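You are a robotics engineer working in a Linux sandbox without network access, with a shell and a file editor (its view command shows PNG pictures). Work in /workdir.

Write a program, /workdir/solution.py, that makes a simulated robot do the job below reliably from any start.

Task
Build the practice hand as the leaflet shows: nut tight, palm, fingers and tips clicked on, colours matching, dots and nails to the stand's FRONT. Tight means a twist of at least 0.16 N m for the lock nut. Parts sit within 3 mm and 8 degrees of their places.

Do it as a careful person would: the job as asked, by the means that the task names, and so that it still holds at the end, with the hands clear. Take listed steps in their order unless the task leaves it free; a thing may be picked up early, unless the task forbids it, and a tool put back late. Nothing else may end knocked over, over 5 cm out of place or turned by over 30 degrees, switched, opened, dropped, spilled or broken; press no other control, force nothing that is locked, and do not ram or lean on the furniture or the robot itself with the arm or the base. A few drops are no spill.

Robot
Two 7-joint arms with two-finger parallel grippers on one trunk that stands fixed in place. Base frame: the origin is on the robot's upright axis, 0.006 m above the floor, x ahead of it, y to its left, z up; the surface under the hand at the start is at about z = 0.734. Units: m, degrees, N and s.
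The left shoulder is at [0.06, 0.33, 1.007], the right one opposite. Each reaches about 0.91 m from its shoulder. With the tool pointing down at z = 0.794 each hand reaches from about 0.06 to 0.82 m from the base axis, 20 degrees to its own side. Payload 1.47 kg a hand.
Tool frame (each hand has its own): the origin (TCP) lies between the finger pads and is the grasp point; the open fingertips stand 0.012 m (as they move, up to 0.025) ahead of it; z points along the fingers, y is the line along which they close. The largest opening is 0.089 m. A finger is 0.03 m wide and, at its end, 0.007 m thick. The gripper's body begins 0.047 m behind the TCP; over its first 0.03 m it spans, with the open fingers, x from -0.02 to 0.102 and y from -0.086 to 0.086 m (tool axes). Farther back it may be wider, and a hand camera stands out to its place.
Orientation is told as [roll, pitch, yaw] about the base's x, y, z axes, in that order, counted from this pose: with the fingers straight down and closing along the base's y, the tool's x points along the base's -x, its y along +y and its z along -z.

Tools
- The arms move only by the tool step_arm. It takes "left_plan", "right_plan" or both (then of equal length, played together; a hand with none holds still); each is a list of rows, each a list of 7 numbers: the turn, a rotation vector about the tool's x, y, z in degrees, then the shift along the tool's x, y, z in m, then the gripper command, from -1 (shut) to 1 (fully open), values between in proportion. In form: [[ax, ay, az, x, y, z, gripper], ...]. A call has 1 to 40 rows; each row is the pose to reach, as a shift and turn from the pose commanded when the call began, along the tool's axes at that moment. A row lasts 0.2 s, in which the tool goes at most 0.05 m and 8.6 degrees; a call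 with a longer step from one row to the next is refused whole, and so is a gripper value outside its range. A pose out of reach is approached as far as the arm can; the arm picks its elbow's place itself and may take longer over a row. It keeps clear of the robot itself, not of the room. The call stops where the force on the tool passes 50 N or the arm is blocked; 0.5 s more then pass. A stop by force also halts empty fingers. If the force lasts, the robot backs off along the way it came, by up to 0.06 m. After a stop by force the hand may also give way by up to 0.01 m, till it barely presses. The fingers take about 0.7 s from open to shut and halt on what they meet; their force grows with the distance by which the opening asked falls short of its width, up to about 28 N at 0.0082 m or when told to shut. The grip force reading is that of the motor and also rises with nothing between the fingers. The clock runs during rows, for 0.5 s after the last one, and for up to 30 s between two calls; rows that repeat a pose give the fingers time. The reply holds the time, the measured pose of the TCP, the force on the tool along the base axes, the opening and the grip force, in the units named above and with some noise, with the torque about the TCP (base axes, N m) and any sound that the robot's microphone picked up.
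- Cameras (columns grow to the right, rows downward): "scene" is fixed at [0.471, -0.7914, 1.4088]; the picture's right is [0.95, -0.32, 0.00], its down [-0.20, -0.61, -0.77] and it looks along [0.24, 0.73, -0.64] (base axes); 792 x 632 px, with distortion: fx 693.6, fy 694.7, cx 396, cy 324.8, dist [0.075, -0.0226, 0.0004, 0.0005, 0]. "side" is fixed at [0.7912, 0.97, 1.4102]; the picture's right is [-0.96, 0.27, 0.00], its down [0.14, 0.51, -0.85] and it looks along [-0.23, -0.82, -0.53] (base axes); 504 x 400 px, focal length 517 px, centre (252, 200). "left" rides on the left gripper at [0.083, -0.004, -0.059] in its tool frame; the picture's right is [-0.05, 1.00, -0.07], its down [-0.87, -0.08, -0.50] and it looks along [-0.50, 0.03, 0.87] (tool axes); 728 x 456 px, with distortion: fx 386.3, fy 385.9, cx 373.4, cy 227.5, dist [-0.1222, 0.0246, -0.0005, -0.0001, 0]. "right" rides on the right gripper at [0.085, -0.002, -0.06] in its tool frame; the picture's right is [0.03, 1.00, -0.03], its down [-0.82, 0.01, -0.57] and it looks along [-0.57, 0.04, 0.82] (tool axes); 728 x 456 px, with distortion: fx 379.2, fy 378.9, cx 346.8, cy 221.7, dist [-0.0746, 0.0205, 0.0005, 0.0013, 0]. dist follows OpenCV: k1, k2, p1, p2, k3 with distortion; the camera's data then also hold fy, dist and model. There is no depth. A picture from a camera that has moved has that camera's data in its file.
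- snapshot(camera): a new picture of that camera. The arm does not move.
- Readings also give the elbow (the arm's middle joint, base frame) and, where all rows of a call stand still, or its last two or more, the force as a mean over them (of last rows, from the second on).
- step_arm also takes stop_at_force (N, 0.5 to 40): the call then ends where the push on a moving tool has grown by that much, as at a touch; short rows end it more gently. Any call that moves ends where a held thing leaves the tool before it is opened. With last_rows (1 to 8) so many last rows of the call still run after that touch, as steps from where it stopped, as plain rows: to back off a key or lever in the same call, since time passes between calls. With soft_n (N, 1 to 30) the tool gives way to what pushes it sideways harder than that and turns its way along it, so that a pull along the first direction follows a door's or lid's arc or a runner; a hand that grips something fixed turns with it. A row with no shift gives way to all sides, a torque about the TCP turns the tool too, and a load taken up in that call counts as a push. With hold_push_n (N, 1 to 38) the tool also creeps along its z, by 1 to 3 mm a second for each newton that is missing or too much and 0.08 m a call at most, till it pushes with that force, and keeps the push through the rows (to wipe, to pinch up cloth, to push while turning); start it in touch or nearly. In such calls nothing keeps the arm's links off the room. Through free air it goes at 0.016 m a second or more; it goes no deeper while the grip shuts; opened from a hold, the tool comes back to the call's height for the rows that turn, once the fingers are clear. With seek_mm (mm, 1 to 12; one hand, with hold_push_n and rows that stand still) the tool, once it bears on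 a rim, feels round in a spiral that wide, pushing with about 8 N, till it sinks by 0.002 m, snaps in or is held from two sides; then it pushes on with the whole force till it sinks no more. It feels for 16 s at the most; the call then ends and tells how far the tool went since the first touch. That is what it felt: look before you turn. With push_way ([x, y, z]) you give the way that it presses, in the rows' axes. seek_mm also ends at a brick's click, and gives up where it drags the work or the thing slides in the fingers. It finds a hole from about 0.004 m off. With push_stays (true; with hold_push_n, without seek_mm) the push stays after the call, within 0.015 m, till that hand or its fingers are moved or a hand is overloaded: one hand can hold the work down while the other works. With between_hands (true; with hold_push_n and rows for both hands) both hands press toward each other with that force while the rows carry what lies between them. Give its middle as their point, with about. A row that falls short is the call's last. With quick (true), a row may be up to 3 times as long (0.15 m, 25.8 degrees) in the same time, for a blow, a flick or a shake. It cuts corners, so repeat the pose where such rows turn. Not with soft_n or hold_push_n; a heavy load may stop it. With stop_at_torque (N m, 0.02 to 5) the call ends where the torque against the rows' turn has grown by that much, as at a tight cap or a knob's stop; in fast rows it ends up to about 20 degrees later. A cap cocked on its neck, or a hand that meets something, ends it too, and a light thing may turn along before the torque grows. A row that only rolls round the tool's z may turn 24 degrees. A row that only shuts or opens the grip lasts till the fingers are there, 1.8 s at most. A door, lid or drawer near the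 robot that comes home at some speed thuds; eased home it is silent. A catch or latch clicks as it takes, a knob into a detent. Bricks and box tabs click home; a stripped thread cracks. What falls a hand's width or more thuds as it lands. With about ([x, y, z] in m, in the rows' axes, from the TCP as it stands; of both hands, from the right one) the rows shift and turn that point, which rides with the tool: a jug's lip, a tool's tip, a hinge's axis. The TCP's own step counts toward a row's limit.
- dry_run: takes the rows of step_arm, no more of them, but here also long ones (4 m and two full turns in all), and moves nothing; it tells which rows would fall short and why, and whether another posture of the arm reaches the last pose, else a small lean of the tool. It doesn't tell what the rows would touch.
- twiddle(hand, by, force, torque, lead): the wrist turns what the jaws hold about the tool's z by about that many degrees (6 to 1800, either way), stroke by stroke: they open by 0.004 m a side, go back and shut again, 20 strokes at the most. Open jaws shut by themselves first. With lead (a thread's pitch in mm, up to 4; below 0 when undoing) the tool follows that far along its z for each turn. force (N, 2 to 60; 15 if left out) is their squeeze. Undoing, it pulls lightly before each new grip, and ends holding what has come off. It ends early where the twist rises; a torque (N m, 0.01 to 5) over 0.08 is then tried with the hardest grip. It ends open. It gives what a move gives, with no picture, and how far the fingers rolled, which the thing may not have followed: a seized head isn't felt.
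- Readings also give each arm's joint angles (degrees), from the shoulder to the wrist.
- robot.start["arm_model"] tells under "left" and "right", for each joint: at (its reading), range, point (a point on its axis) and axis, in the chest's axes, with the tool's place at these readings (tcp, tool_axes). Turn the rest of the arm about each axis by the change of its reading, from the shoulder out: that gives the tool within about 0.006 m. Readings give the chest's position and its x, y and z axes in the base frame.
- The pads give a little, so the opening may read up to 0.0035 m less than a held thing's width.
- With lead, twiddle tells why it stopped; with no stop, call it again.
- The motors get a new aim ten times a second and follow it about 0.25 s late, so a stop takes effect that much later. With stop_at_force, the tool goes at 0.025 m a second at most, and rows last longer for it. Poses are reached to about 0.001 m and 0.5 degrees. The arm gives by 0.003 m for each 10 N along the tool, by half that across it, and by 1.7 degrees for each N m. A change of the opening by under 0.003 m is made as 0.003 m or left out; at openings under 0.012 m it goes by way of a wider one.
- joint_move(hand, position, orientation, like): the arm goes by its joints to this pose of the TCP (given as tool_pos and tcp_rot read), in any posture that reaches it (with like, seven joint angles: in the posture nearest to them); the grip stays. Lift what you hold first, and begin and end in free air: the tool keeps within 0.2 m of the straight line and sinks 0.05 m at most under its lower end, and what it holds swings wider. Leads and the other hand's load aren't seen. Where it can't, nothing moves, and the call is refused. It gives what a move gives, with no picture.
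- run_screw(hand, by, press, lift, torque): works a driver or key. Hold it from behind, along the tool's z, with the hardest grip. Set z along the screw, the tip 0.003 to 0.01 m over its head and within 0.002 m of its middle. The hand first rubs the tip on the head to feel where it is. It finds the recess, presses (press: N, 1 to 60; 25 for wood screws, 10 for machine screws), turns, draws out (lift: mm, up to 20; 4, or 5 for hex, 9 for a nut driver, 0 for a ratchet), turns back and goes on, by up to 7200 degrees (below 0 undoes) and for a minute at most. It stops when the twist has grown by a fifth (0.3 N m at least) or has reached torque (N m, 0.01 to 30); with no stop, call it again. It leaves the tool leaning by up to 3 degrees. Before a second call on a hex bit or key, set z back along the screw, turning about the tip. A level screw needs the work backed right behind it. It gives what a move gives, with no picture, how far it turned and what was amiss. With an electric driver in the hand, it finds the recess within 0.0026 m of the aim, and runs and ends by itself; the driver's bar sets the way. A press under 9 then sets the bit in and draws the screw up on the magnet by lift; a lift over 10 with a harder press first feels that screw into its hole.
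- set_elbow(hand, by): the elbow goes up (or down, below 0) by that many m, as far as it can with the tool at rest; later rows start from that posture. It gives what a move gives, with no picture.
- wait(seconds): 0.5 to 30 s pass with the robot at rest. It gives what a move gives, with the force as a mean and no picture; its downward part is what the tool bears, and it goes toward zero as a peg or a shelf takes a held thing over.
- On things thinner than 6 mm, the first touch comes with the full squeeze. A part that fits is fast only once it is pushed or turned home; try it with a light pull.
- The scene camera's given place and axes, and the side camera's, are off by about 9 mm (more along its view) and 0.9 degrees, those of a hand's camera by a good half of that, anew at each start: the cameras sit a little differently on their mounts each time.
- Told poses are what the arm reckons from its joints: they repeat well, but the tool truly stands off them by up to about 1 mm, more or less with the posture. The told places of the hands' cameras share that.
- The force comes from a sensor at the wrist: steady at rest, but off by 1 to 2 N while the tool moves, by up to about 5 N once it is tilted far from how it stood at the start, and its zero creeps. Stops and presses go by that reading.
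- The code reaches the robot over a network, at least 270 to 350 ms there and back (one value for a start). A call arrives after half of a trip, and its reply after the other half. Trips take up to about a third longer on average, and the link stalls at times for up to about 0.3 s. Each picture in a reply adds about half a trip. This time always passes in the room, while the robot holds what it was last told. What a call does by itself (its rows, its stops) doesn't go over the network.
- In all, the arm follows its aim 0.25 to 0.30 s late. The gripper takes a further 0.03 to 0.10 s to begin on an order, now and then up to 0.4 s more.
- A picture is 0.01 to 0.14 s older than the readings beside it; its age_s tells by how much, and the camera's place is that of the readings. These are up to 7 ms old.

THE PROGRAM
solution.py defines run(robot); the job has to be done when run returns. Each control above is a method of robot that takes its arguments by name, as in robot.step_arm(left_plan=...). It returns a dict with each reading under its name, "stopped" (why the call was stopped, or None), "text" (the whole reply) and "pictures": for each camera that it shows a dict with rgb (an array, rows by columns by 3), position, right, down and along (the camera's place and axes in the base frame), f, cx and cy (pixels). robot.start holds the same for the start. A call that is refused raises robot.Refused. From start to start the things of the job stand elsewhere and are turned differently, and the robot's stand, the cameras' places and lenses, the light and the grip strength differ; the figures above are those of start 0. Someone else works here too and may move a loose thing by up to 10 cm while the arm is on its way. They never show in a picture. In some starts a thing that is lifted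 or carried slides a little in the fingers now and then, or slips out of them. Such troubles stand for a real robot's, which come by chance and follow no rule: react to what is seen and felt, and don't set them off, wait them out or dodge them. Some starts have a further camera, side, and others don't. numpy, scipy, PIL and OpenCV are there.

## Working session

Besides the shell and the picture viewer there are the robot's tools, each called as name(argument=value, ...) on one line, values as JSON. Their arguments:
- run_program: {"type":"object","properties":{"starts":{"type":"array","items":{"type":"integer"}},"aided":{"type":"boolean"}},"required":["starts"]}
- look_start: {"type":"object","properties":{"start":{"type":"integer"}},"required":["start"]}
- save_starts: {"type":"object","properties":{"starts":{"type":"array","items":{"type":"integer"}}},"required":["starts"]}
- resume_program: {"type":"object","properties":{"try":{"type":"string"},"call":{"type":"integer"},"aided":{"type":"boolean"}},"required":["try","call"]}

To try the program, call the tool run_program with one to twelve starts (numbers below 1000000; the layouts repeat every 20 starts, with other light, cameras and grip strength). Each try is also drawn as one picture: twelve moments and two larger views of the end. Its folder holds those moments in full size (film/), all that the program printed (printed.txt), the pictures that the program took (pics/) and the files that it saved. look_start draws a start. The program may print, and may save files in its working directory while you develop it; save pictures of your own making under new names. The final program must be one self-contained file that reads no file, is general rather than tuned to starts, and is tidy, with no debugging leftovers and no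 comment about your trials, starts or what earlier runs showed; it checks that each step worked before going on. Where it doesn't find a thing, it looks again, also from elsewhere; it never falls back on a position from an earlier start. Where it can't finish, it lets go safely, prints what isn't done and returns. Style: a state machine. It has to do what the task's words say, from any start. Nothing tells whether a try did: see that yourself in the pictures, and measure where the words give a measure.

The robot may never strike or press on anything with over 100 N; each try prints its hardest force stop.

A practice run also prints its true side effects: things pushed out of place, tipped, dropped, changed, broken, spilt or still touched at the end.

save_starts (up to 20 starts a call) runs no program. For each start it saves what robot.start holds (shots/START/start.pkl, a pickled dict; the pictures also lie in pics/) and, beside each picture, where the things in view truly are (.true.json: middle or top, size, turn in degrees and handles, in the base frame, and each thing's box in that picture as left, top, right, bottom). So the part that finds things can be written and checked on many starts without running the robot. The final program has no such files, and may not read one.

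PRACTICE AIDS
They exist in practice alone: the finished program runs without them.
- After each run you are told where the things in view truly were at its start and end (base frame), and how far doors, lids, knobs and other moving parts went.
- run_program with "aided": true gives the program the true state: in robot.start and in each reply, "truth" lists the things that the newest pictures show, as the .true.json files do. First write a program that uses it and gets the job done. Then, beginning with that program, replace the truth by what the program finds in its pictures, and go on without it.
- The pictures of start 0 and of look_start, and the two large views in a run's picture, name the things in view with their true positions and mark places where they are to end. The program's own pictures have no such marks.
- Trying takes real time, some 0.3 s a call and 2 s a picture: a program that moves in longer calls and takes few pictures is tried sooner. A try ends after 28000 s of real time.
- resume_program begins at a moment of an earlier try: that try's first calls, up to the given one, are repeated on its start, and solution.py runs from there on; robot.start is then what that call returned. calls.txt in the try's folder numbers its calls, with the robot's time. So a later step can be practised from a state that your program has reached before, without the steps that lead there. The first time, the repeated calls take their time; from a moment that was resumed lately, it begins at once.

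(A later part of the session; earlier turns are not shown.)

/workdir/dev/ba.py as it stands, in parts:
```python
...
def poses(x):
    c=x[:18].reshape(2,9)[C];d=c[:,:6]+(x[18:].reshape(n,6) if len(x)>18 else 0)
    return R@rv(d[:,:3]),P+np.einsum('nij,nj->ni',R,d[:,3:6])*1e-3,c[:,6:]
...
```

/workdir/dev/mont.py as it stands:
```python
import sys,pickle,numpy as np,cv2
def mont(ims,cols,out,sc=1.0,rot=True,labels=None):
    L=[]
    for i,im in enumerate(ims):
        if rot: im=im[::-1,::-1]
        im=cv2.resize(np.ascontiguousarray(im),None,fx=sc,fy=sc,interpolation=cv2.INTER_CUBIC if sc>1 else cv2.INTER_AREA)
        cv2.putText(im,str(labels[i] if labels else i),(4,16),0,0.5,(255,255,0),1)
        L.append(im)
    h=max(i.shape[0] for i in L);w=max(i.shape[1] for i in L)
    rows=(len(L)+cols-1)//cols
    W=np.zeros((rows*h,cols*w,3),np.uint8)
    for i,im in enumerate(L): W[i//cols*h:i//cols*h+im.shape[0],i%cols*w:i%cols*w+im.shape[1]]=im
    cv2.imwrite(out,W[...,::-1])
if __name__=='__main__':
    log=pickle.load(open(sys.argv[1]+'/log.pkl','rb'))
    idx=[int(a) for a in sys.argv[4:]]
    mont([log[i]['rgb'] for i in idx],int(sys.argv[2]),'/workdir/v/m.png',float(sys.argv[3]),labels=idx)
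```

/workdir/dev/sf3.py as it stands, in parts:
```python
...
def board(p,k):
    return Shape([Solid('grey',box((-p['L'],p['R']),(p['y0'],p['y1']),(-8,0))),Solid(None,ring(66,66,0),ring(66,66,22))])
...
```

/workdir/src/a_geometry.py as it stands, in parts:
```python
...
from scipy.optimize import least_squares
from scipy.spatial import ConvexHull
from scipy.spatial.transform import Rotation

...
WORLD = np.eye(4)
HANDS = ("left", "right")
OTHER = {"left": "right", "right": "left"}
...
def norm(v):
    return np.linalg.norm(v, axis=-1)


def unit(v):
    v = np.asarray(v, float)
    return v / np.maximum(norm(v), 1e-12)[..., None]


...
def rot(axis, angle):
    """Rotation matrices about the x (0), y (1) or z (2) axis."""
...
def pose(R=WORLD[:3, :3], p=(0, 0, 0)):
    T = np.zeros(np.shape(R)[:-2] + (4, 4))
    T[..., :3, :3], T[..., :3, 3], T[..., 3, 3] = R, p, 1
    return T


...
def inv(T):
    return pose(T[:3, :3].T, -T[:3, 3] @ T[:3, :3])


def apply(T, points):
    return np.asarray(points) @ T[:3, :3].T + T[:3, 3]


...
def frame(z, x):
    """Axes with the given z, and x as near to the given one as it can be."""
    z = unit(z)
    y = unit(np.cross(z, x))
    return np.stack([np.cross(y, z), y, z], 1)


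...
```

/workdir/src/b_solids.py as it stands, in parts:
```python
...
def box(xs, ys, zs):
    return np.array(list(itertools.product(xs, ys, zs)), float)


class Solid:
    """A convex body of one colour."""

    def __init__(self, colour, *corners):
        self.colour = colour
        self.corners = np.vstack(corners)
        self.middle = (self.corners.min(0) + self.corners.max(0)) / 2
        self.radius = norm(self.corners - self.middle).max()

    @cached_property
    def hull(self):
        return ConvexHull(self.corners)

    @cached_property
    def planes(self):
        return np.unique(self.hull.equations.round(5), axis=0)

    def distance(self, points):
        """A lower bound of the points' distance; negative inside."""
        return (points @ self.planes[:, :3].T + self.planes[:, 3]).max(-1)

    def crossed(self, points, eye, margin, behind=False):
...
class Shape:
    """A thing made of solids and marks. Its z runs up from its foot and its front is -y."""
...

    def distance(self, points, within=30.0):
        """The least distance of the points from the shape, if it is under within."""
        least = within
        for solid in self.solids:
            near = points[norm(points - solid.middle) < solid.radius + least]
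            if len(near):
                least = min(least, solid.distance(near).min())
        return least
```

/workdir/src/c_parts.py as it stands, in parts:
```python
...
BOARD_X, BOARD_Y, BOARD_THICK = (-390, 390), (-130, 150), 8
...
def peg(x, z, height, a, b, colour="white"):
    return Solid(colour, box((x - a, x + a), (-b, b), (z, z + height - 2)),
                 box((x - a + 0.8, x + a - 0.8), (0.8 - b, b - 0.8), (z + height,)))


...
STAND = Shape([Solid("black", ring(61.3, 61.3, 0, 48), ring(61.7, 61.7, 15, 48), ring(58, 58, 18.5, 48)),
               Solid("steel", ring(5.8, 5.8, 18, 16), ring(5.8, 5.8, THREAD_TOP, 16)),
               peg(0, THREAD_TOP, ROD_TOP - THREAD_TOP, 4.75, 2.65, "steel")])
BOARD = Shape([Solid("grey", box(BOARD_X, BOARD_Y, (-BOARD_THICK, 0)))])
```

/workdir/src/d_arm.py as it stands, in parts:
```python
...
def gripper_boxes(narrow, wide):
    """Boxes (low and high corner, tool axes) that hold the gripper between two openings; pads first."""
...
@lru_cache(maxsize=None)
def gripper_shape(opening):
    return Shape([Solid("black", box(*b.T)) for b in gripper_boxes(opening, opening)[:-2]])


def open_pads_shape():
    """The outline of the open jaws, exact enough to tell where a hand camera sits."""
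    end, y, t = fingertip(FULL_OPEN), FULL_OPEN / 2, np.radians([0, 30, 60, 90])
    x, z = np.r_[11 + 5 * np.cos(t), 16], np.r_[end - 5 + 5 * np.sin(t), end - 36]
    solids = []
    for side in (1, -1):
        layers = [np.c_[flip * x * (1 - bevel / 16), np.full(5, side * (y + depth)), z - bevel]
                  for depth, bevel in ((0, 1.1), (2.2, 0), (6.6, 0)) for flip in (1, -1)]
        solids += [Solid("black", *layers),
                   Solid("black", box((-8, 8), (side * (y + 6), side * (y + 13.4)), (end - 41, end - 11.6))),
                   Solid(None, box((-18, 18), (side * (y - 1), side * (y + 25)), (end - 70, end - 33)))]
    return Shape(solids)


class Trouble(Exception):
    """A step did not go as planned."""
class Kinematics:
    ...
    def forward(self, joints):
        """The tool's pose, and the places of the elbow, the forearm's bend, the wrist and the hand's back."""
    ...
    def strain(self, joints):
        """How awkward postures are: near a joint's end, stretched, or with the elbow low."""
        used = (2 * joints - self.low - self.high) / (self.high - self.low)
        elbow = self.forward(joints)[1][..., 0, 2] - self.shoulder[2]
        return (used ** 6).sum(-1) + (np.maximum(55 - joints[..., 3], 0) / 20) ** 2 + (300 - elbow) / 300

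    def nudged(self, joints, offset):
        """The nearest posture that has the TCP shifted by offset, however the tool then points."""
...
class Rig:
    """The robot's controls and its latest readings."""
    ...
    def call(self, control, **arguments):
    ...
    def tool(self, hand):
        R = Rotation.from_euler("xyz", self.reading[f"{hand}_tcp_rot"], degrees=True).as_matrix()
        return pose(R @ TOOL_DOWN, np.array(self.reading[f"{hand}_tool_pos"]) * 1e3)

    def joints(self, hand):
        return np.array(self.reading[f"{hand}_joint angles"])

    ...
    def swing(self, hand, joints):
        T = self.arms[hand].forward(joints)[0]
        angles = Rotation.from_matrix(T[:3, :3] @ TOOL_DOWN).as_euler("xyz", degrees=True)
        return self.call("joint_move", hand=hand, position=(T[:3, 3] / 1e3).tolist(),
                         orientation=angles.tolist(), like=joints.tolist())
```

```bash
cd /workdir && cat > dev/truths.py <<'E'
import json,glob,numpy as np,pickle
def truth(s):
    T={}
    for f in glob.glob(f'/workdir/shots/{s}/pics/*.true.json'):
        for t in json.load(open(f))['things']: T[t['name']]=t
    return T
if __name__=='__main__':
    for s in (0,20,40,60,1000,1,21,41,61,1001,2,22,42,1002):
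        T=truth(s);st=pickle.load(open(f'/workdir/shots/{s}/start.pkl','rb'))
        print(s,[(n[-5:],T[n]['centre'],T[n].get('yaw'),T[n].get('tilt')) for n in ('wash tub','practice palm','red nail fingertip','practice ring finger') if n in T],np.round(st['left_tool_pos'],2),np.round(st['right_tool_pos'],2))
    import collections
    print(collections.Counter(n for s in glob.glob('/workdir/shots/*') for n in truth(s.split('/')[-1])))
E
python dev/truths.py
```

```text
0 [('h tub', [0.743, 0.558, 0.774], -4.0, 0), (' palm', [0.743, -0.163, 0.793], -94.0, 0), ('ertip', [0.669, -0.256, 0.751], 2.0, 87), ('inger', [0.754, 0.286, 0.771], 0.0, 0)] [0.47 0.64 0.99] [ 0.49 -0.21  0.99]
20 [('h tub', [0.743, 0.558, 0.774], -4.0, 0), (' palm', [0.743, -0.163, 0.793], -94.0, 0), ('ertip', [0.669, -0.256, 0.751], 2.0, 87), ('inger', [0.754, 0.286, 0.771], 0.0, 0)] [0.47 0.64 1.01] [ 0.46 -0.22  1.06]
40 [('h tub', [0.743, 0.558, 0.774], -4.0, 0), (' palm', [0.743, -0.163, 0.793], -94.0, 0), ('ertip', [0.669, -0.256, 0.751], 2.0, 87), ('inger', [0.754, 0.286, 0.771], 0.0, 0)] [0.47 0.64 1.03] [ 0.41 -0.21  1.09]
60 [('h tub', [0.743, 0.558, 0.774], -4.0, 0), (' palm', [0.743, -0.163, 0.793], -94.0, 0), ('ertip', [0.669, -0.256, 0.751], 2.0, 87), ('inger', [0.754, 0.286, 0.771], 0.0, 0)] [0.47 0.65 1.02] [ 0.5  -0.23  1.01]
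1000 [('h tub', [0.743, 0.558, 0.774], -4.0, 0), (' palm', [0.743, -0.163, 0.793], -94.0, 0), ('ertip', [0.669, -0.256, 0.751], 2.0, 87), ('inger', [0.754, 0.286, 0.771], 0.0, 0)] [0.47 0.64 0.99] [ 0.4  -0.23  1.05]
1 [(' palm', [0.726, -0.055, 0.773], 26.0, 95), ('ertip', [0.586, -0.316, 0.757], 26.0, 87), ('inger', [0.773, 0.39, 0.784], 138.0, 0)] [0.36 0.6  1.11] [ 0.37 -0.14  1.08]
21 [(' palm', [0.726, -0.055, 0.773], 26.0, 95), ('ertip', [0.586, -0.316, 0.757], 26.0, 87), ('inger', [0.773, 0.39, 0.784], 138.0, 0)] [0.36 0.6  1.06] [ 0.44 -0.15  1.02]
41 [(' palm', [0.726, -0.055, 0.773], 26.0, 95), ('ertip', [0.586, -0.316, 0.757], 26.0, 87), ('inger', [0.773, 0.39, 0.784], 138.0, 0)] [0.41 0.21 1.09] [ 0.46 -0.2   1.03]
61 [(' palm', [0.726, -0.055, 0.773], 26.0, 95), ('ertip', [0.586, -0.316, 0.757], 26.0, 87), ('inger', [0.773, 0.39, 0.784], 138.0, 0)] [0.36 0.6  1.1 ] [ 0.43 -0.18  1.04]
1001 [(' palm', [0.726, -0.055, 0.773], 26.0, 95), ('ertip', [0.586, -0.316, 0.757], 26.0, 87), ('inger', [0.773, 0.39, 0.784], 138.0, 0)] [0.36 0.6  1.1 ] [ 0.43 -0.18  1.01]
2 [(' palm', [0.75, 0.026, 0.798], -85.0, 0), ('ertip', [0.694, 0.018, 0.757], 79.0, 87), ('inger', [0.683, 0.484, 0.776], -153.0, 0)] [0.55 0.32 0.99] [ 0.4  -0.54  1.06]
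22 [(' palm', [0.75, 0.026, 0.798], -85.0, 0), ('ertip', [0.694, 0.018, 0.757], 79.0, 87), ('inger', [0.683, 0.484, 0.776], -153.0, 0)] [0.29 0.66 1.  ] [ 0.4  -0.54  1.05]
42 [(' palm', [0.75, 0.026, 0.798], -85.0, 0), ('ertip', [0.694, 0.018, 0.757], 79.0, 87), ('inger', [0.683, 0.484, 0.776], -153.0, 0)] [0.44 0.36 1.02] [ 0.45 -0.11  1.03]
1002 [(' palm', [0.75, 0.026, 0.798], -85.0, 0), ('ertip', [0.694, 0.018, 0.757], 79.0, 87), ('inger', [0.683, 0.484, 0.776], -153.0, 0)] [0.29 0.66 1.1 ] [ 0.45 -0.1   1.05]
Counter({'wrist collar': 40, 'wrist sleeve': 40, 'lock nut': 40, 'practice palm': 40, 'practice thumb': 40, 'practice index finger': 40, 'practice middle finger': 40, 'practice ring finger': 40, 'practice little finger': 40, 'red nail fingertip': 40, 'pink nail fingertip': 40, 'purple nail fingertip': 40, 'teal nail fingertip': 40, 'yellow nail fingertip': 40, 'practice hand stand': 17, 'staff t-shirt': 13, 'wash tub': 10, 'practice hand board': 10, 'guest towel': 10})
```

```bash
cd /workdir && python - <<'E'
import re
s=open('src/d_arm.py').read()
s=s.replace("x, z = np.r_[11 + 5 * np.cos(t), 16], np.r_[end - 5 + 5 * np.sin(t), end - 36]","x, z = np.r_[12.15 + 3.85 * np.cos(t), 16], np.r_[end - 3.85 * (1 - np.sin(t)), end - 36]")
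s=s.replace("((0, 1.1), (2.2, 0), (6.6, 0))","((0.1, 1.15), (2.4, 0), (6.85, 0))")
s=s.replace("box((-8, 8), (side * (y + 6), side * (y + 13.4)), (end - 41, end - 11.6))","box((-9.3, 9.3), (side * (y + 6), side * (y + 12.9)), (end - 41, end - 10.3))")
open('src/d_arm.py','w').write(s)
E
cat > dev/rel.py <<'E'
exec(open('/workdir/src/a_geometry.py').read())
from truths import *
np.set_printoptions(precision=0,suppress=True,linewidth=170)
S=sorted(int(s.split('/')[-1]) for s in glob.glob('/workdir/shots/*'))
for l in range(20):
    T={}
    for s in S:
        if s%20==l: T.update(truth(s))
    st=T.get('practice hand stand')
    print(l,{n:(T[n]['centre'],T[n].get('yaw'),T[n].get('top_z')) for n in('practice hand stand','wash tub','guest towel','staff t-shirt') if n in T})
    if st and 'guest towel' in T:
        B=pose(rot(2,st['yaw']),np.array(st['centre'])*1e3);print('   towel',apply(inv(B),np.array(T['guest towel']['corners'])*1e3).ravel())
E
cd dev; python rel.py
```

```text
0 {'wash tub': ([0.743, 0.558, 0.774], -4.0, None), 'staff t-shirt': ([0.749, 0.561, 0.784], None, 0.878)}
1 {'practice hand stand': ([0.707, 0.106, 0.809], -96.0, None), 'guest towel': ([0.592, -0.465, 0.768], None, 0.812)}
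   towel [ 515. -104.  -38.  652. -128.  -46.  679.   23.  -56.  533.   49.  -54.]
2 {'practice hand stand': ([0.674, 0.194, 0.801], -85.0, None), 'guest towel': ([0.674, -0.389, 0.76], None, 0.804), 'staff t-shirt': ([0.64, 0.741, 0.789], None, 0.884)}
   towel [ 516. -100.  -38.  653. -123.  -46.  680.   28.  -56.  534.   52.  -54.]
3 {'practice hand stand': ([0.693, 0.062, 0.796], -86.0, None), 'wash tub': ([0.666, 0.607, 0.774], 4.0, None), 'staff t-shirt': ([0.672, 0.61, 0.784], None, 0.879)}
4 {'practice hand stand': ([0.702, 0.062, 0.812], -94.0, None), 'wash tub': ([0.745, 0.605, 0.789], -4.0, None), 'guest towel': ([0.612, -0.514, 0.77], None, 0.814), 'staff t-shirt': ([0.752, 0.608, 0.799], None, 0.894)}
   towel [ 517.  -98.  -38.  653. -122.  -47.  680.   29.  -57.  534.   53.  -55.]
5 {'practice hand stand': ([0.69, 0.13, 0.805], -85.0, None), 'staff t-shirt': ([0.655, 0.677, 0.793], None, 0.888)}
6 {'practice hand stand': ([0.724, 0.083, 0.795], -89.0, None), 'guest towel': ([0.685, -0.498, 0.754], None, 0.798)}
   towel [ 516.  -98.  -38.  653. -121.  -46.  680.   30.  -56.  533.   54.  -54.]
7 {'practice hand stand': ([0.722, 0.047, 0.806], -87.0, None)}
8 {'practice hand stand': ([0.675, 0.125, 0.811], -84.0, None), 'wash tub': ([0.631, 0.668, 0.789], 6.0, None), 'staff t-shirt': ([0.637, 0.672, 0.798], None, 0.893)}
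9 {}
10 {'wash tub': ([0.706, 0.596, 0.775], -1.0, None), 'staff t-shirt': ([0.712, 0.599, 0.785], None, 0.88)}
11 {'practice hand stand': ([0.696, 0.063, 0.797], -93.0, None), 'guest towel': ([0.608, -0.513, 0.755], None, 0.8)}
   towel [ 515. -106.  -38.  651. -131.  -47.  680.   21.  -57.  533.   46.  -54.]
12 {'wash tub': ([0.633, 0.622, 0.782], 6.0, None), 'staff t-shirt': ([0.639, 0.626, 0.791], None, 0.886)}
13 {'practice hand stand': ([0.683, 0.135, 0.8], -88.0, None)}
14 {'practice hand stand': ([0.689, 0.157, 0.798], -85.0, None)}
15 {'practice hand stand': ([0.678, 0.192, 0.81], -88.0, None)}
16 {'practice hand stand': ([0.734, 0.138, 0.798], -88.0, None), 'guest towel': ([0.704, -0.444, 0.756], None, 0.801)}
   towel [ 516.  -99.  -38.  652. -123.  -47.  679.   29.  -57.  533.   52.  -54.]
17 {'practice hand stand': ([0.701, 0.151, 0.799], -86.0, None)}
18 {}
19 {'guest towel': ([0.621, -0.432, 0.77], None, 0.814)}
```

```bash
cd /workdir && cat > src/h_bench.py <<'E'
# ---------------------------------------------------------------- the work place

def zone(*corners):
    return Solid(None, *corners)


UNSEEN = Shape([zone(box((250, 1500), (-1500, 1500), (0, 895))), zone(box((885, 1500), (-1500, 1500), (0, 1100)))])
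OFF_LIMITS = Shape([zone(box((-900, -428), (-190, 200), (-50, 78)), box((-900, -470), (-150, 160), (145,))),
                    zone(box((490, 900), (-190, 200), (-50, 25)), box((540, 900), (-190, 200), (65,))),
                    zone(box((-150, 450), (195, 600), (-50, 0)), box((-150, 450), (290, 600), (320,)))])
TRUNK = Shape([zone(box((-200, 110), (-240, 240), (0, 1250)))])


class Bench:
    """What is known of the work place: the board, the parts and the room that the arms keep out of."""

    def __init__(self, parts):
        self.parts, self.board = parts, None

    def things(self, but=()):
        """The shapes and poses of all that stands on the table."""
        fixed = [] if self.board is None else [(STAND, self.board), (PINS, self.board)]
        return fixed + [(p.shape, p.pose) for p in self.parts if p.pose is not None and p not in but]

    def ground(self, points, reach=0.0):
        """The height of the board or the table under points; the board counts from reach away."""
        x, y, _ = np.moveaxis(apply(inv(self.board), points), -1, 0)
        outside = np.max([BOARD_X[0] - x, x - BOARD_X[1], BOARD_Y[0] - y, y - BOARD_Y[1]], 0)
        return self.board[2, 3] - BOARD_THICK * (outside > reach)

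    def room(self, points):
        """How far each point is from the zones that are off limits."""
        zones = [(TRUNK, WORLD), (UNSEEN, WORLD) if self.board is None else (OFF_LIMITS, self.board)]
        return np.min([s.distance(apply(inv(T), points)) for shape, T in zones for s in shape.solids], 0)

    def headroom(self, points):
        """The least distance of points from the ground and the zones that are off limits."""
        least = self.room(points).min()
        return least if self.board is None else min(least, (points[:, 2] - self.ground(points, 30)).min())


E
cat > src/i_mover.py <<'E'
# ---------------------------------------------------------------- moving about

LINK_RADIUS = 55.0
SIGHT = unit([-0.42, 0, 0.91])


@dataclass
class Hold:
    """A part in the jaws, with its pose in the tool's axes."""
    part: "Part"
    pose: np.ndarray
    width: float


def box_gaps(boxes, points):
    """The distance from each box to the nearest of the points."""
    d = np.maximum(boxes[:, None, 0] - points, points - boxes[:, None, 1])
    return (norm(np.maximum(d, 0)) + np.minimum(d.max(-1), 0)).min(1, initial=1e3)


def box_corners(boxes):
    return boxes[:, list(itertools.product((0, 1), repeat=3)), np.arange(3)]


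class Mover:
    """Takes the arms from posture to posture, clear of the work and of each other."""

    def __init__(self, rig, bench):
        self.rig, self.bench = rig, bench
        self.holds = dict.fromkeys(HANDS)
        self.homes = {hand: self.home_posture(hand) for hand in HANDS}

    def home_posture(self, hand):
        arm = self.rig.arms[hand]
        postures = arm.postures(pose(frame([0.6, 0, -1], X), arm.shoulder * [1, 1.2, 1] + [400, 0, 90]))
        return postures[np.argmin(arm.strain(postures) + abs(postures[:, [2, 6]]).sum(1) / 200)]

    def links(self, hand, joints):
        """The tool's pose, and the centres of balls that hold the arm."""
        arm = self.rig.arms[hand]
        T, (elbow, bend, wrist, back, neck) = arm.forward(joints)
        return T, np.vstack([np.linspace(arm.shoulder, elbow, 5), (elbow + bend) / 2, np.linspace(bend, wrist, 6), back, neck])

    def boxes(self, hand, opening=None):
        hold = self.holds[hand]
        opening = round(self.rig.opening(hand) if opening is None else opening)
        if hold is None:
            return gripper_boxes(opening, opening)
        corners = apply(hold.pose, hold.part.shape.corners)
        return np.r_[gripper_boxes(opening, opening), [[corners.min(0), corners.max(0)]]]

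    def gauge(self, hand, opening=None, alone=False):
        """A function that tells an arm's clearance in a posture, while all else stays as it is now."""
        boxes, other = self.boxes(hand, opening), OTHER[hand]
        corners = box_corners(boxes).reshape(-1, 3)
        low, high = corners.min(0) - 40, corners.max(0) + 40
        there, balls = self.links(other, self.homes[other] if alone else self.rig.joints(other))
        things = self.bench.things() + [(gripper_shape(round(self.rig.opening(other))), there)]
        if self.holds[other]:
            things.append((self.holds[other].part.shape, there @ self.holds[other].pose))
        cloud = np.vstack([apply(T, shape.sketch) for shape, T in things])

        def clearance(joints):
            T, own = self.links(hand, joints)
            local = apply(inv(T), cloud)
            return min(box_gaps(boxes, local[((local > low) & (local < high)).all(1)]).min(),
                       box_gaps(boxes, apply(inv(T), balls)).min() - LINK_RADIUS - 10,
                       cdist(own, cloud).min() - LINK_RADIUS, cdist(own, balls).min() - 2 * LINK_RADIUS - 15,
                       self.bench.headroom(apply(T, corners)), self.bench.headroom(own[3:]) - LINK_RADIUS,
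                       3 * (box_gaps(boxes, apply(inv(T), own[:10])).min() - LINK_RADIUS))
        return clearance

    def passable(self, hand, start, end, clearance, ends):
        """Whether the arm can swing straight from one posture to another; near the ends it may pass closer."""
        arm = self.rig.arms[hand]
        way = np.linspace(start, end, int(abs(end - start).max() / 2) + 8)
        places = arm.forward(way)[0][:, :3, 3]
        if (norm(places - np.linspace(places[0], places[-1], len(way))).max() > 160
                or places[:, 2].min() < min(places[0, 2], places[-1, 2]) - 35):
            return False
        needed = np.minimum(np.min([gap + 0.2 * norm(places - place) for place, gap in ends], 0), 28)
        return all(clearance(way[i]) > needed[i] for i in np.argsort(np.arange(len(way)) * 0.618 % 1)[::-1])

    def route(self, hand, goal):
        """The postures by which the arm gets to the goal, or None."""
        arm, start, clearance = self.rig.arms[hand], self.rig.joints(hand), self.gauge(hand)
        ends = [(arm.forward(q)[0][:3, 3], min(clearance(q), 8) - 2) for q in (start, goal)]
        if self.passable(hand, start, goal, clearance, ends):
            return [goal]
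        nodes = [start, goal, self.homes[hand]]
        for share in (0, 0.3, 0.5, 0.7, 1):
            between = start + share * (goal - start)
            on_line = ends[0][0] + share * (ends[1][0] - ends[0][0]) - arm.forward(between)[0][:3, 3]
            nodes += [arm.nudged(between, on_line + step)
                      for step in (50 * Z, 120 * Z, 230 * Z, 100 * (Z - X), 330 * Z - 80 * X)]
        cost = cdist(nodes, nodes, "chebyshev") + 30
        while True:
            before = dijkstra(cost, indices=0, return_predecessors=True)[1]
            if before[1] < 0:
                return None
            path = [1]
            while path[0]:
                path.insert(0, before[path[0]])
            for i, j in itertools.pairwise(path):
                if not self.passable(hand, nodes[i], nodes[j], clearance, ends):
                    cost[i, j] = cost[j, i] = 0
                    break
            else:
                return [nodes[i] for i in path[1:]]

    def travel(self, hand, goal):
        if abs(goal - self.rig.joints(hand)).max() < 0.3:
            return
        route = self.route(hand, goal)
        if route is None:
            raise Trouble(f"no free way for the {hand} arm")
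        for posture in route:
            stopped = self.rig.swing(hand, posture)["stopped"]
            if stopped:
                raise Trouble(f"the {hand} arm was stopped: {stopped}")

    def park(self, hand):
        self.travel(hand, self.homes[hand])

    def posture(self, hand, *poses):
        """The easiest posture at the first pose from which the others are a short step away, and its cost."""
        arm = self.rig.arms[hand]
        postures = arm.postures(poses[0])
        if len(postures):
            cost = arm.strain(postures) + abs(postures - self.rig.joints(hand)).max(1) / 150
            for T in poses[1:]:
                step = cdist(postures, arm.postures(T), "chebyshev").min(1, initial=1e3)
                cost = cost + np.where(step < 35, step / 30, np.inf)
            if np.isfinite(cost.min()):
                return postures[cost.argmin()], cost.min()
        return None, np.inf

    def viewpoint(self, hand, target, way, distance, rolls=range(0, 360, 30)):
        """The easiest free posture in which a hand's camera looks at a target along a way, and its cost."""
        options, clearance = [], self.gauge(hand)
        upright = frame(way, Z + 0.3 * unit(target - self.rig.arms[hand].shoulder))
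        for roll in rolls:
            R = upright @ rot(2, roll) @ frame(SIGHT, X).T
            options.append(self.posture(hand, pose(R, target - distance * unit(way) - R @ [84, 0, -60])))
        for posture, cost in sorted(options, key=lambda option: option[1]):
            if posture is not None and clearance(posture) > 14:
                return posture, cost
        return None, np.inf


def downward(azimuth, slope):
    """The direction that runs along an azimuth and so many degrees below the level."""
    return rot(2, azimuth) @ rot(1, slope) @ X


E
python - <<'E'
s=open('/workdir/src/a_geometry.py').read()
s=s.replace("from scipy.spatial import ConvexHull\n","from scipy.sparse.csgraph import dijkstra\nfrom scipy.spatial import ConvexHull\nfrom scipy.spatial.distance import cdist\n")
open('/workdir/src/a_geometry.py','w').write(s)
s=open('/workdir/src/b_solids.py').read()
s=s.replace("""    def distance(self, points, within""","""    @cached_property
    def sketch(self):
        return self.cloud[np.unique((self.cloud / 8).round(), axis=0, return_index=True)[1]]

    def distance(self, points, within""")
open('/workdir/src/b_solids.py','w').write(s)
s=open('/workdir/src/c_parts.py').read()
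s=s.replace("BOARD = Shape(","""PINS = Shape([peg(0, 0, 7, 2.5, 2.5).moved([side * x, y, 0])
              for side, y in ((1, -60), (-1, 40)) for x in range(110, 331, 55)])
BOARD = Shape(""").replace("peg(0, 0, 7, 2.5, 2.5).moved([side * x, y, 0])","Solid(\"steel\", box((-2.5, 2.5), (-2.5, 2.5), (0, 7)) + [side * x, y, 0])")
open('/workdir/src/c_parts.py','w').write(s)
s=open('/workdir/src/d_arm.py').read()
s=s.replace("""def gripper_shape(opening):
    return Shape([Solid("black", box(*b.T)) for b in gripper_boxes(opening, opening)[:-2]])""","""def gripper_shape(opening, with_camera=True):
    boxes = gripper_boxes(opening, opening)
    return Shape([Solid(None, box(*b.T)) for b in (boxes if with_camera else boxes[:-2])])""")
open('/workdir/src/d_arm.py','w').write(s)
E
cat > dev/build.sh <<'E'
#!/bin/bash
# usage: build.sh [extra dev files appended after src]
cd /workdir; cat src/*.py "$@" > solution.py; python -m py_compile solution.py && wc -l solution.py
E
chmod +x dev/build.sh
cat > dev/col1.py <<'E'

SURVEY = ((0.0, 0, 50, 0), (0.55, -55, 60, 50), (1.0, -20, 65, -20), (1.0, 0, 90, -70), (0.5, 150, 72, 0), (0.0, 0, 90, 40))

def survey_postures(mover, hand):
    side = 1 if hand == 'left' else -1
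    for share, az, slope, roll in SURVEY:
        target = np.array([690, 90 + side * (60 + 340 * share), 750.])
        for lean in (0, 0.2, 0.5, 1):
            way = unit(downward(side * az, slope) + lean * unit((target - mover.rig.arms[hand].shoulder) * [1, 1, 0]))
            q, c = mover.viewpoint(hand, target, way, 335, side * roll + np.array([-15, 0, 15]))
            if q is not None: break
        yield q, lean

def run(robot):
    import pickle, time
    t0 = time.time()
    rig = Rig(robot); bench = Bench([]); mover = Mover(rig, bench); log = []
    def snap(c):
        r = rig.call('snapshot', camera=c); p = dict(r['pictures'][c]); p['cam'] = c
        p['read'] = {k: v for k, v in rig.reading.items() if k not in ('pictures', 'text')}; p['truth'] = r.get('truth'); log.append(p)
    for h in HANDS: mover.park(h)
    snap('scene')
    for h in HANDS:
        for q, lean in survey_postures(mover, h):
            if q is None: print('none'); continue
            try: mover.travel(h, q)
            except Trouble as e: print(e); continue
            if abs(q - rig.joints(h)).max() > 3: print('differs', q.round(), rig.joints(h))
            snap(h)
        mover.park(h)
    pickle.dump(log, open('log.pkl', 'wb'))
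    print(time.strftime('%X', time.gmtime(t0)), time.time() - t0, rig.reading['time_s'])
E
dev/build.sh dev/col1.py
cat > dev/fake.py <<'E'
import sys,pickle,time;sys.path.insert(0,'/workdir')
import solution as S
from solution import *
np.set_printoptions(precision=1,suppress=True,linewidth=170)
class Fake:
    class Refused(Exception): pass
    def __init__(s,n,verbose=False):
        s.start=pickle.load(open(f'/workdir/shots/{n}/start.pkl','rb'));s.r=dict(s.start,stopped=None);s.v=verbose;s.n=0
    def joint_move(s,hand,position,orientation,like):
        s.r=dict(s.r);s.r[hand+'_tool_pos']=position;s.r[hand+'_tcp_rot']=orientation;s.r[hand+'_joint angles']=like;s.n+=1
        if s.v: print('   jm',hand,np.array(position)*1e3,np.round(like))
        return s.r
if __name__=='__main__':
    for n in list(range(30))+[40,41,42,60,61]:
        f=Fake(n,n==0);rig=Rig(f);m=Mover(rig,Bench([]));t=time.time()
        try:
          for h in HANDS: m.park(h)
        except Trouble as e: print(e,rig.joints(h),m.gauge(h)(rig.joints(h)),rig.tool('left')[:3,3],rig.tool('right')[:3,3])
        print(n,f.n,round(time.time()-t,2))
        if n==0:
          for h in HANDS:
            for q,lean in survey_postures(m,h):
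                print(lean); m.travel(h,q)
            m.park(h)
E
python dev/fake.py
```

```text
763 solution.py
   jm left [ 460.2  396.  1097.1] [-10. -37.  -1. 140.   7.  47. -15.]
   jm right [ 460.2 -396.  1097.1] [-10. -37.  -1. 140.   7.  47. -15.]
0 2 0.07
1Traceback (most recent call last):
  File "/workdir/dev/fake.py", line 23, in <module>
    print(lean); m.travel(h,q)
                 ~~~~~~~~^^^^^
  File "/workdir/solution.py", line 688, in travel
    if abs(goal - self.rig.joints(hand)).max() < 0.3:
           ~~~~~^~~~~~~~~~~~~~~~~~~~~~~
TypeError: unsupported operand type(s) for -: 'NoneType' and 'float'
```

```bash
cd /workdir && cat > dev/t1.py <<'E'
from fake import *
f=Fake(0);rig=Rig(f);m=Mover(rig,Bench([]))
for h in HANDS: m.park(h)
for hand in HANDS:
    side = 1 if hand == 'left' else -1
    cl=m.gauge(hand)
    for share, az, slope, roll in SURVEY:
        target = np.array([690, 90 + side * (60 + 340 * share), 750.]);way=downward(side*az,slope)
        upright = frame(way, Z + 0.3 * unit(target - rig.arms[hand].shoulder))
        R = upright @ rot(2, side*roll) @ frame(SIGHT, X).T
        T=pose(R, target - 335 * unit(way) - R @ [84, 0, -60]);q,c=m.posture(hand,T)
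        print(T[:3,3],T[:3,2],q,c,q is not None and cl(q))
E
cd dev; python t1.py
```

```text
[493.3 155.  905.2] [ 0.9 -0.  -0.4] [ 81.2  19.4 -38.7 159.6  38.4 -53.2   3. ] 1.1179719084615272 -62.15921459299011
[617.2 483.3 940. ] [ 0.3 -0.7 -0.6] [ -76.3   44.7   57.9   94.2   17.8   65.  -121. ] 1.1979995305512405 13.390922870969462
[546.9 510.9 954.6] [ 0.7 -0.  -0.7] [ 47.3 -14.1 -63.1 140.2  68.3   3.2 -69. ] 0.48493099995121125 28.003926642591182
[684.9 439.1 995.3] [ 0.   0.4 -0.9] [ 30.6  36.6 -47.   77.6   2.1  68.9  75. ] 0.8949920167180905 41.29024283131025
[744.1 232.5 978.5] [-0.1  0.5 -0.8] None inf False
[661.4 192.4 995.3] [ 0.2 -0.3 -0.9] [  6.7  15.6   0.9  98.8  23.5  51.  -61. ] 0.46194146734093167 23.052946313088853
[493.8  20.8 905.6] [ 0.9  0.1 -0.4] [ 77.8  31.5 -15.4 126.4  73.7 -48.  -29. ] 0.9859275026856205 -63.44414181668577
[ 622.2 -304.   941.3] [ 0.2  0.8 -0.6] [ -74.3   42.4   72.4  112.8   16.7   44.9 -115. ] 1.0744907555415963 12.772028920517755
[ 545.9 -336.9  953.3] [ 0.7  0.1 -0.7] [  3.4  -8.7 -16.9 153.1 -46.8 -16.   47. ] 0.549338047188111 28.614707097239943
[ 671.  -262.5  995.3] [ 0.2 -0.4 -0.9] [ 49.9  32.  -47.4  84.1  -1.2  66.9  77. ] 0.8566695581180451 7.038095113406939
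[741.5 -53.1 979.3] [-0.1 -0.5 -0.8] None inf False
[672.3 -18.  995.3] [ 0.1  0.4 -0.9] [ 20.9  30.2   1.4  77.8  21.   56.7 -57. ] 0.6957103180915417 29.889115387281265
```

```bash
cd /workdir && sed -i 's/(-240, 240), (0, 1250)/(-240, 240), (0, 1030)/' src/h_bench.py && python - <<'E'
s=open('/workdir/dev/col1.py').read()
s=s.replace("((0.0, 0, 50, 0), (0.55, -55, 60, 50), (1.0, -20, 65, -20), (1.0, 0, 90, -70), (0.5, 150, 72, 0), (0.0, 0, 90, 40))","((0.0, -15, 52, 0), (0.4, -70, 58, 0), (1.0, -10, 65, 0), (1.0, 0, 90, -70), (0.6, 75, 66, -100), (0.0, 0, 90, 40))")
s=s.replace("way, 335,","way, 325 / -way[2],")
open('/workdir/dev/col1.py','w').write(s)
E
dev/build.sh dev/col1.py; python dev/fake.py
```

```text
763 solution.py
   jm left [ 460.2  396.  1097.1] [-10. -37.  -1. 140.   7.  47. -15.]
   jm right [ 460.2 -396.  1097.1] [-10. -37.  -1. 140.   7.  47. -15.]
0 2 0.07
0
   jm left [457.1 199.  973.9] [ 46. -15.  -6. 170.  45. -43. -11.]
0
   jm left [ 526.   325.9 1095.9] [ -5. -32.  10. 150.  53.   9. -50.]
   jm left [595.  452.7 977.9] [-55.  11.  27. 115.  58.  60. -89.]
0
   jm left [533.2 521.5 972.2] [ -71.  -10.   39.  137.   80.   37. -107.]
0
   jm left [ 494.8  497.7 1306.1] [-46. -34.   9. 120.  58.  48. -57.]
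   jm left [671.9 442.2 985.3] [ 38.  30. -52.  92.   2.  56.  61.]
0.2
   jm left [632.9 202.8 986. ] [ 67.  54. -67.  74.   4.  83. 133.]
0
   jm left [ 638.5  197.  1215.8] [ 44.  12. -31.  71.  -5.  76.  88.]
   jm left [651.4 183.5 985.3] [-49.  26.  68. 107. -19.  41. -17.]
   jm left [ 460.2  396.  1097.1] [-10. -37.  -1. 140.   7.  47. -15.]
0
   jm right [466.2 -48.4 974.8] [ -5.  -5.  53. 157.  31. -37. -25.]
0
   jm right [ 531.9 -162.3 1095.7] [-43. -50.  72. 146.  52.  -3. -57.]
   jm right [ 597.6 -276.1  976.5] [-86.   7.  80. 128.  68.  42. -89.]
0
   jm right [ 532.  -321.3 1023.2] [-45. -34.  57. 147.  99.   7. -67.]
   jm right [ 532.  -321.3  973.2] [-48. -26.  58. 147.  99.   9. -67.]
0
   jm right [ 659.4 -269.1  985.3] [ 61.  28. -58.  98.   2.  54.  61.]
0.5
   jm right [535.  -49.2 992.2] [104.  52. -79.  96.   2.  69. 135.]
0
   jm right [ 572.6  -38.  1220.2] [ 84.   9. -54.  79.  -9.  69.  89.]
   jm right [660.5 -11.8 985.3] [-12.  34.  48.  88. -18.  46. -19.]
   jm right [ 460.2 -396.  1097.1] [-10. -37.  -1. 140.   7.  47. -15.]
1 2 0.06
2 2 0.06
3 2 0.06
4 2 0.05
5 2 0.06
6 2 0.06
7 2 0.06
8 2 0.06
9 2 0.06
10 2 0.06
11 2 0.06
12 2 0.06
13 2 0.06
14 2 0.06
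15 2 0.06
16 3 0.08
17 2 0.06
18 2 0.06
19 2 0.07
20 2 0.06
21 2 0.06
22 2 0.06
23 2 0.06
24 2 0.05
25 2 0.06
26 2 0.06
27 2 0.06
28 2 0.05
29 2 0.06
40 2 0.06
41 2 0.05
42 2 0.06
60 2 0.06
61 2 0.06
```

run_program(starts=[20,21,26], aided=true)

```text
start 20: the program ran to its end; ended at 64 s after 34 calls; force stops 0; side effects: none; picture: runs/006_start20/film.png
truly, at the start (base frame, m): wrist collar middle [0.56, 0.197, 0.746], turned -127.0 degrees; wrist sleeve middle [0.517, -0.298, 0.764], turned 105.0 degrees; lock nut middle [0.652, 0.278, 0.748], turned 5.0 degrees; practice palm middle [0.743, -0.163, 0.793], turned -94.0 degrees; practice thumb middle [0.787, 0.272, 0.752], turned -136.0 degrees; practice index finger middle [0.758, 0.341, 0.769], turned 104.0 degrees; practice middle finger middle [0.755, 0.12, 0.774], turned -98.0 degrees; practice ring finger middle [0.754, 0.286, 0.771], turned 0.0 degrees; practice little finger middle [0.746, 0.203, 0.749], turned 82.0 degrees; red nail fingertip middle [0.669, -0.256, 0.751], turned 2.0 degrees; pink nail fingertip middle [0.57, -0.179, 0.75], turned 153.0 degrees; purple nail fingertip middle [0.56, -0.105, 0.75], turned -41.0 degrees; teal nail fingertip middle [0.699, -0.319, 0.75], turned 20.0 degrees; yellow nail fingertip middle [0.71, -0.444, 0.741], turned 75.0 degrees; staff t-shirt middle [0.749, 0.561, 0.784], its own corners (two of the hem, then the upper outer ends) [[0.799, 0.657, 0.74], [0.778, 0.626, 0.739], [0.716, 0.66, 0.769], [0.731, 0.659, 0.742]], the middle of its top edge [0.724, 0.504, 0.816], 12% lying open; wash tub middle [0.743, 0.558, 0.774], turned -4.0 degrees
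truly, at the end (base frame, m): wrist collar middle [0.56, 0.197, 0.746], turned -127.0 degrees; wrist sleeve middle [0.517, -0.298, 0.764], turned 105.0 degrees; lock nut middle [0.652, 0.278, 0.748], turned 5.0 degrees; practice palm middle [0.743, -0.163, 0.793], turned -94.0 degrees; practice thumb middle [0.787, 0.272, 0.752], turned -136.0 degrees; practice index finger middle [0.758, 0.341, 0.769], turned 104.0 degrees; practice middle finger middle [0.755, 0.12, 0.774], turned -98.0 degrees; practice ring finger middle [0.754, 0.286, 0.771], turned 0.0 degrees; practice little finger middle [0.746, 0.203, 0.749], turned 82.0 degrees; red nail fingertip middle [0.669, -0.256, 0.751], turned 2.0 degrees; pink nail fingertip middle [0.57, -0.179, 0.75], turned 153.0 degrees; purple nail fingertip middle [0.56, -0.105, 0.75], turned -41.0 degrees; teal nail fingertip middle [0.699, -0.319, 0.75], turned 20.0 degrees; yellow nail fingertip middle [0.71, -0.444, 0.741], turned 75.0 degrees; guest towel middle [0.602, -0.56, 0.755], its own corners [[0.561, -0.509, 0.737], [0.616, -0.576, 0.74], [0.673, -0.665, 0.739], [0.661, -0.458, 0.739]], 35% lying open
differs [ -71.  -10.   40.  137.   80.   38. -107.] [ -67.    -9.9   36.   137.5   80.4   37.  -107.5]
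07:25:21 50.90159368515015 63.6

start 21: the program ran to its end; ended at 62 s after 34 calls; force stops 0; side effects: none; picture: runs/006_start21/film.png
truly, at the start (base frame, m): wrist collar middle [0.605, 0.308, 0.762], turned -22.0 degrees; wrist sleeve middle [0.578, -0.123, 0.781], turned -1.0 degrees; lock nut middle [0.657, 0.379, 0.761], turned -134.0 degrees; practice palm middle [0.726, -0.055, 0.773], turned 26.0 degrees; practice thumb middle [0.697, 0.31, 0.765], turned -163.0 degrees; practice index finger middle [0.771, 0.422, 0.783], turned 84.0 degrees; practice middle finger middle [0.767, 0.2, 0.787], turned 113.0 degrees; practice ring finger middle [0.773, 0.39, 0.784], turned 138.0 degrees; practice little finger middle [0.776, 0.272, 0.777], turned -129.0 degrees; red nail fingertip middle [0.586, -0.316, 0.757], turned 26.0 degrees; pink nail fingertip middle [0.599, -0.244, 0.763], turned -49.0 degrees; purple nail fingertip middle [0.586, 0.052, 0.763], turned 122.0 degrees; teal nail fingertip middle [0.552, -0.314, 0.755], turned -178.0 degrees; yellow nail fingertip middle [0.675, -0.317, 0.754], turned -152.0 degrees; guest towel middle [0.592, -0.465, 0.768], its own corners [[0.553, -0.412, 0.75], [0.606, -0.481, 0.753], [0.659, -0.572, 0.753], [0.654, -0.365, 0.752]], 35% lying open; practice hand stand middle [0.707, 0.106, 0.809], turned -96.0 degrees
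truly, at the end (base frame, m): wrist collar middle [0.605, 0.308, 0.762], turned -22.0 degrees; wrist sleeve middle [0.578, -0.123, 0.781], turned -1.0 degrees; lock nut middle [0.657, 0.379, 0.761], turned -134.0 degrees; practice palm middle [0.726, -0.055, 0.773], turned 26.0 degrees; practice thumb middle [0.697, 0.31, 0.765], turned -163.0 degrees; practice index finger middle [0.771, 0.422, 0.783], turned 84.0 degrees; practice middle finger middle [0.767, 0.2, 0.787], turned 113.0 degrees; practice ring finger middle [0.773, 0.39, 0.784], turned 138.0 degrees; practice little finger middle [0.776, 0.272, 0.777], turned -129.0 degrees; red nail fingertip middle [0.586, -0.316, 0.757], turned 26.0 degrees; pink nail fingertip middle [0.599, -0.244, 0.763], turned -49.0 degrees; purple nail fingertip middle [0.586, 0.052, 0.763], turned 122.0 degrees; teal nail fingertip middle [0.552, -0.314, 0.755], turned -178.0 degrees; yellow nail fingertip middle [0.675, -0.317, 0.754], turned -152.0 degrees; guest towel middle [0.592, -0.465, 0.768], its own corners [[0.553, -0.412, 0.75], [0.606, -0.481, 0.753], [0.659, -0.572, 0.753], [0.654, -0.365, 0.752]], 35% lying open
differs [ 46. -15.  -6. 170.  45. -43. -11.] [ 42.9 -15.3  -3.2 170.5  43.5 -42.9  -9.6]
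differs [ -72.  -10.   40.  137.   80.   38. -107.] [ -68.3  -10.    37.3  137.5   80.8   37.1 -107.5]
07:25:22 51.572673320770264 61.9

start 26: the program ran to its end; ended at 64 s after 35 calls; force stops 0; side effects: none; picture: runs/006_start26/film.png
truly, at the start (base frame, m): wrist collar middle [0.859, 0.123, 0.748], turned 63.0 degrees; wrist sleeve middle [0.647, -0.113, 0.767], turned 70.0 degrees; lock nut middle [0.676, 0.351, 0.747], turned 75.0 degrees; practice palm middle [0.741, -0.081, 0.756], turned 51.0 degrees; practice thumb middle [0.784, 0.301, 0.751], turned 5.0 degrees; practice index finger middle [0.755, 0.414, 0.769], turned -86.0 degrees; practice middle finger middle [0.749, 0.189, 0.773], turned 154.0 degrees; practice ring finger middle [0.746, 0.351, 0.77], turned -169.0 degrees; practice little finger middle [0.748, 0.259, 0.763], turned -1.0 degrees; red nail fingertip middle [0.694, -0.344, 0.742], turned 95.0 degrees; pink nail fingertip middle [0.781, -0.277, 0.749], turned 2.0 degrees; purple nail fingertip middle [0.587, -0.006, 0.746], turned 95.0 degrees; teal nail fingertip middle [0.582, -0.286, 0.741], turned 176.0 degrees; yellow nail fingertip middle [0.627, -0.218, 0.748], turned -35.0 degrees; practice hand stand middle [0.724, 0.083, 0.795], turned -89.0 degrees; practice hand board middle [0.734, 0.083, 0.741], turned -89.0 degrees
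truly, at the end (base frame, m): wrist collar middle [0.859, 0.123, 0.748], turned 63.0 degrees; wrist sleeve middle [0.647, -0.113, 0.767], turned 70.0 degrees; lock nut middle [0.676, 0.351, 0.747], turned 75.0 degrees; practice palm middle [0.741, -0.081, 0.756], turned 51.0 degrees; practice thumb middle [0.784, 0.301, 0.751], turned 5.0 degrees; practice index finger middle [0.755, 0.414, 0.769], turned -86.0 degrees; practice middle finger middle [0.749, 0.189, 0.773], turned 154.0 degrees; practice ring finger middle [0.746, 0.351, 0.77], turned -169.0 degrees; practice little finger middle [0.748, 0.259, 0.763], turned -1.0 degrees; red nail fingertip middle [0.694, -0.344, 0.742], turned 95.0 degrees; pink nail fingertip middle [0.781, -0.277, 0.749], turned 2.0 degrees; purple nail fingertip middle [0.587, -0.006, 0.746], turned 95.0 degrees; teal nail fingertip middle [0.582, -0.286, 0.741], turned 176.0 degrees; yellow nail fingertip middle [0.627, -0.218, 0.748], turned -35.0 degrees; guest towel middle [0.685, -0.498, 0.754], its own corners [[0.64, -0.451, 0.736], [0.701, -0.512, 0.739], [0.766, -0.596, 0.739], [0.734, -0.391, 0.739]], 35% lying open
differs [ -72.  -10.   41.  137.   81.   38. -107.] [ -67.9   -9.9   36.8  137.3   80.1   37.1 -106.9]
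07:25:21 50.5271110534668 64.0
```

```bash
cd /workdir/dev && python mont.py ../runs/006_start26 3 0.8 1 2 3 4 5 6 7 8 9 10 11 12; df -h /workdir | tail -1; du -sh ../runs/*
```

```text
/dev/vda        252G  2.0G   80G   3% /
34M	../runs/002_start0
52M	../runs/003_start0
160M	../runs/004_start0
25M	../runs/006_start20
25M	../runs/006_start21
25M	../runs/006_start26
```

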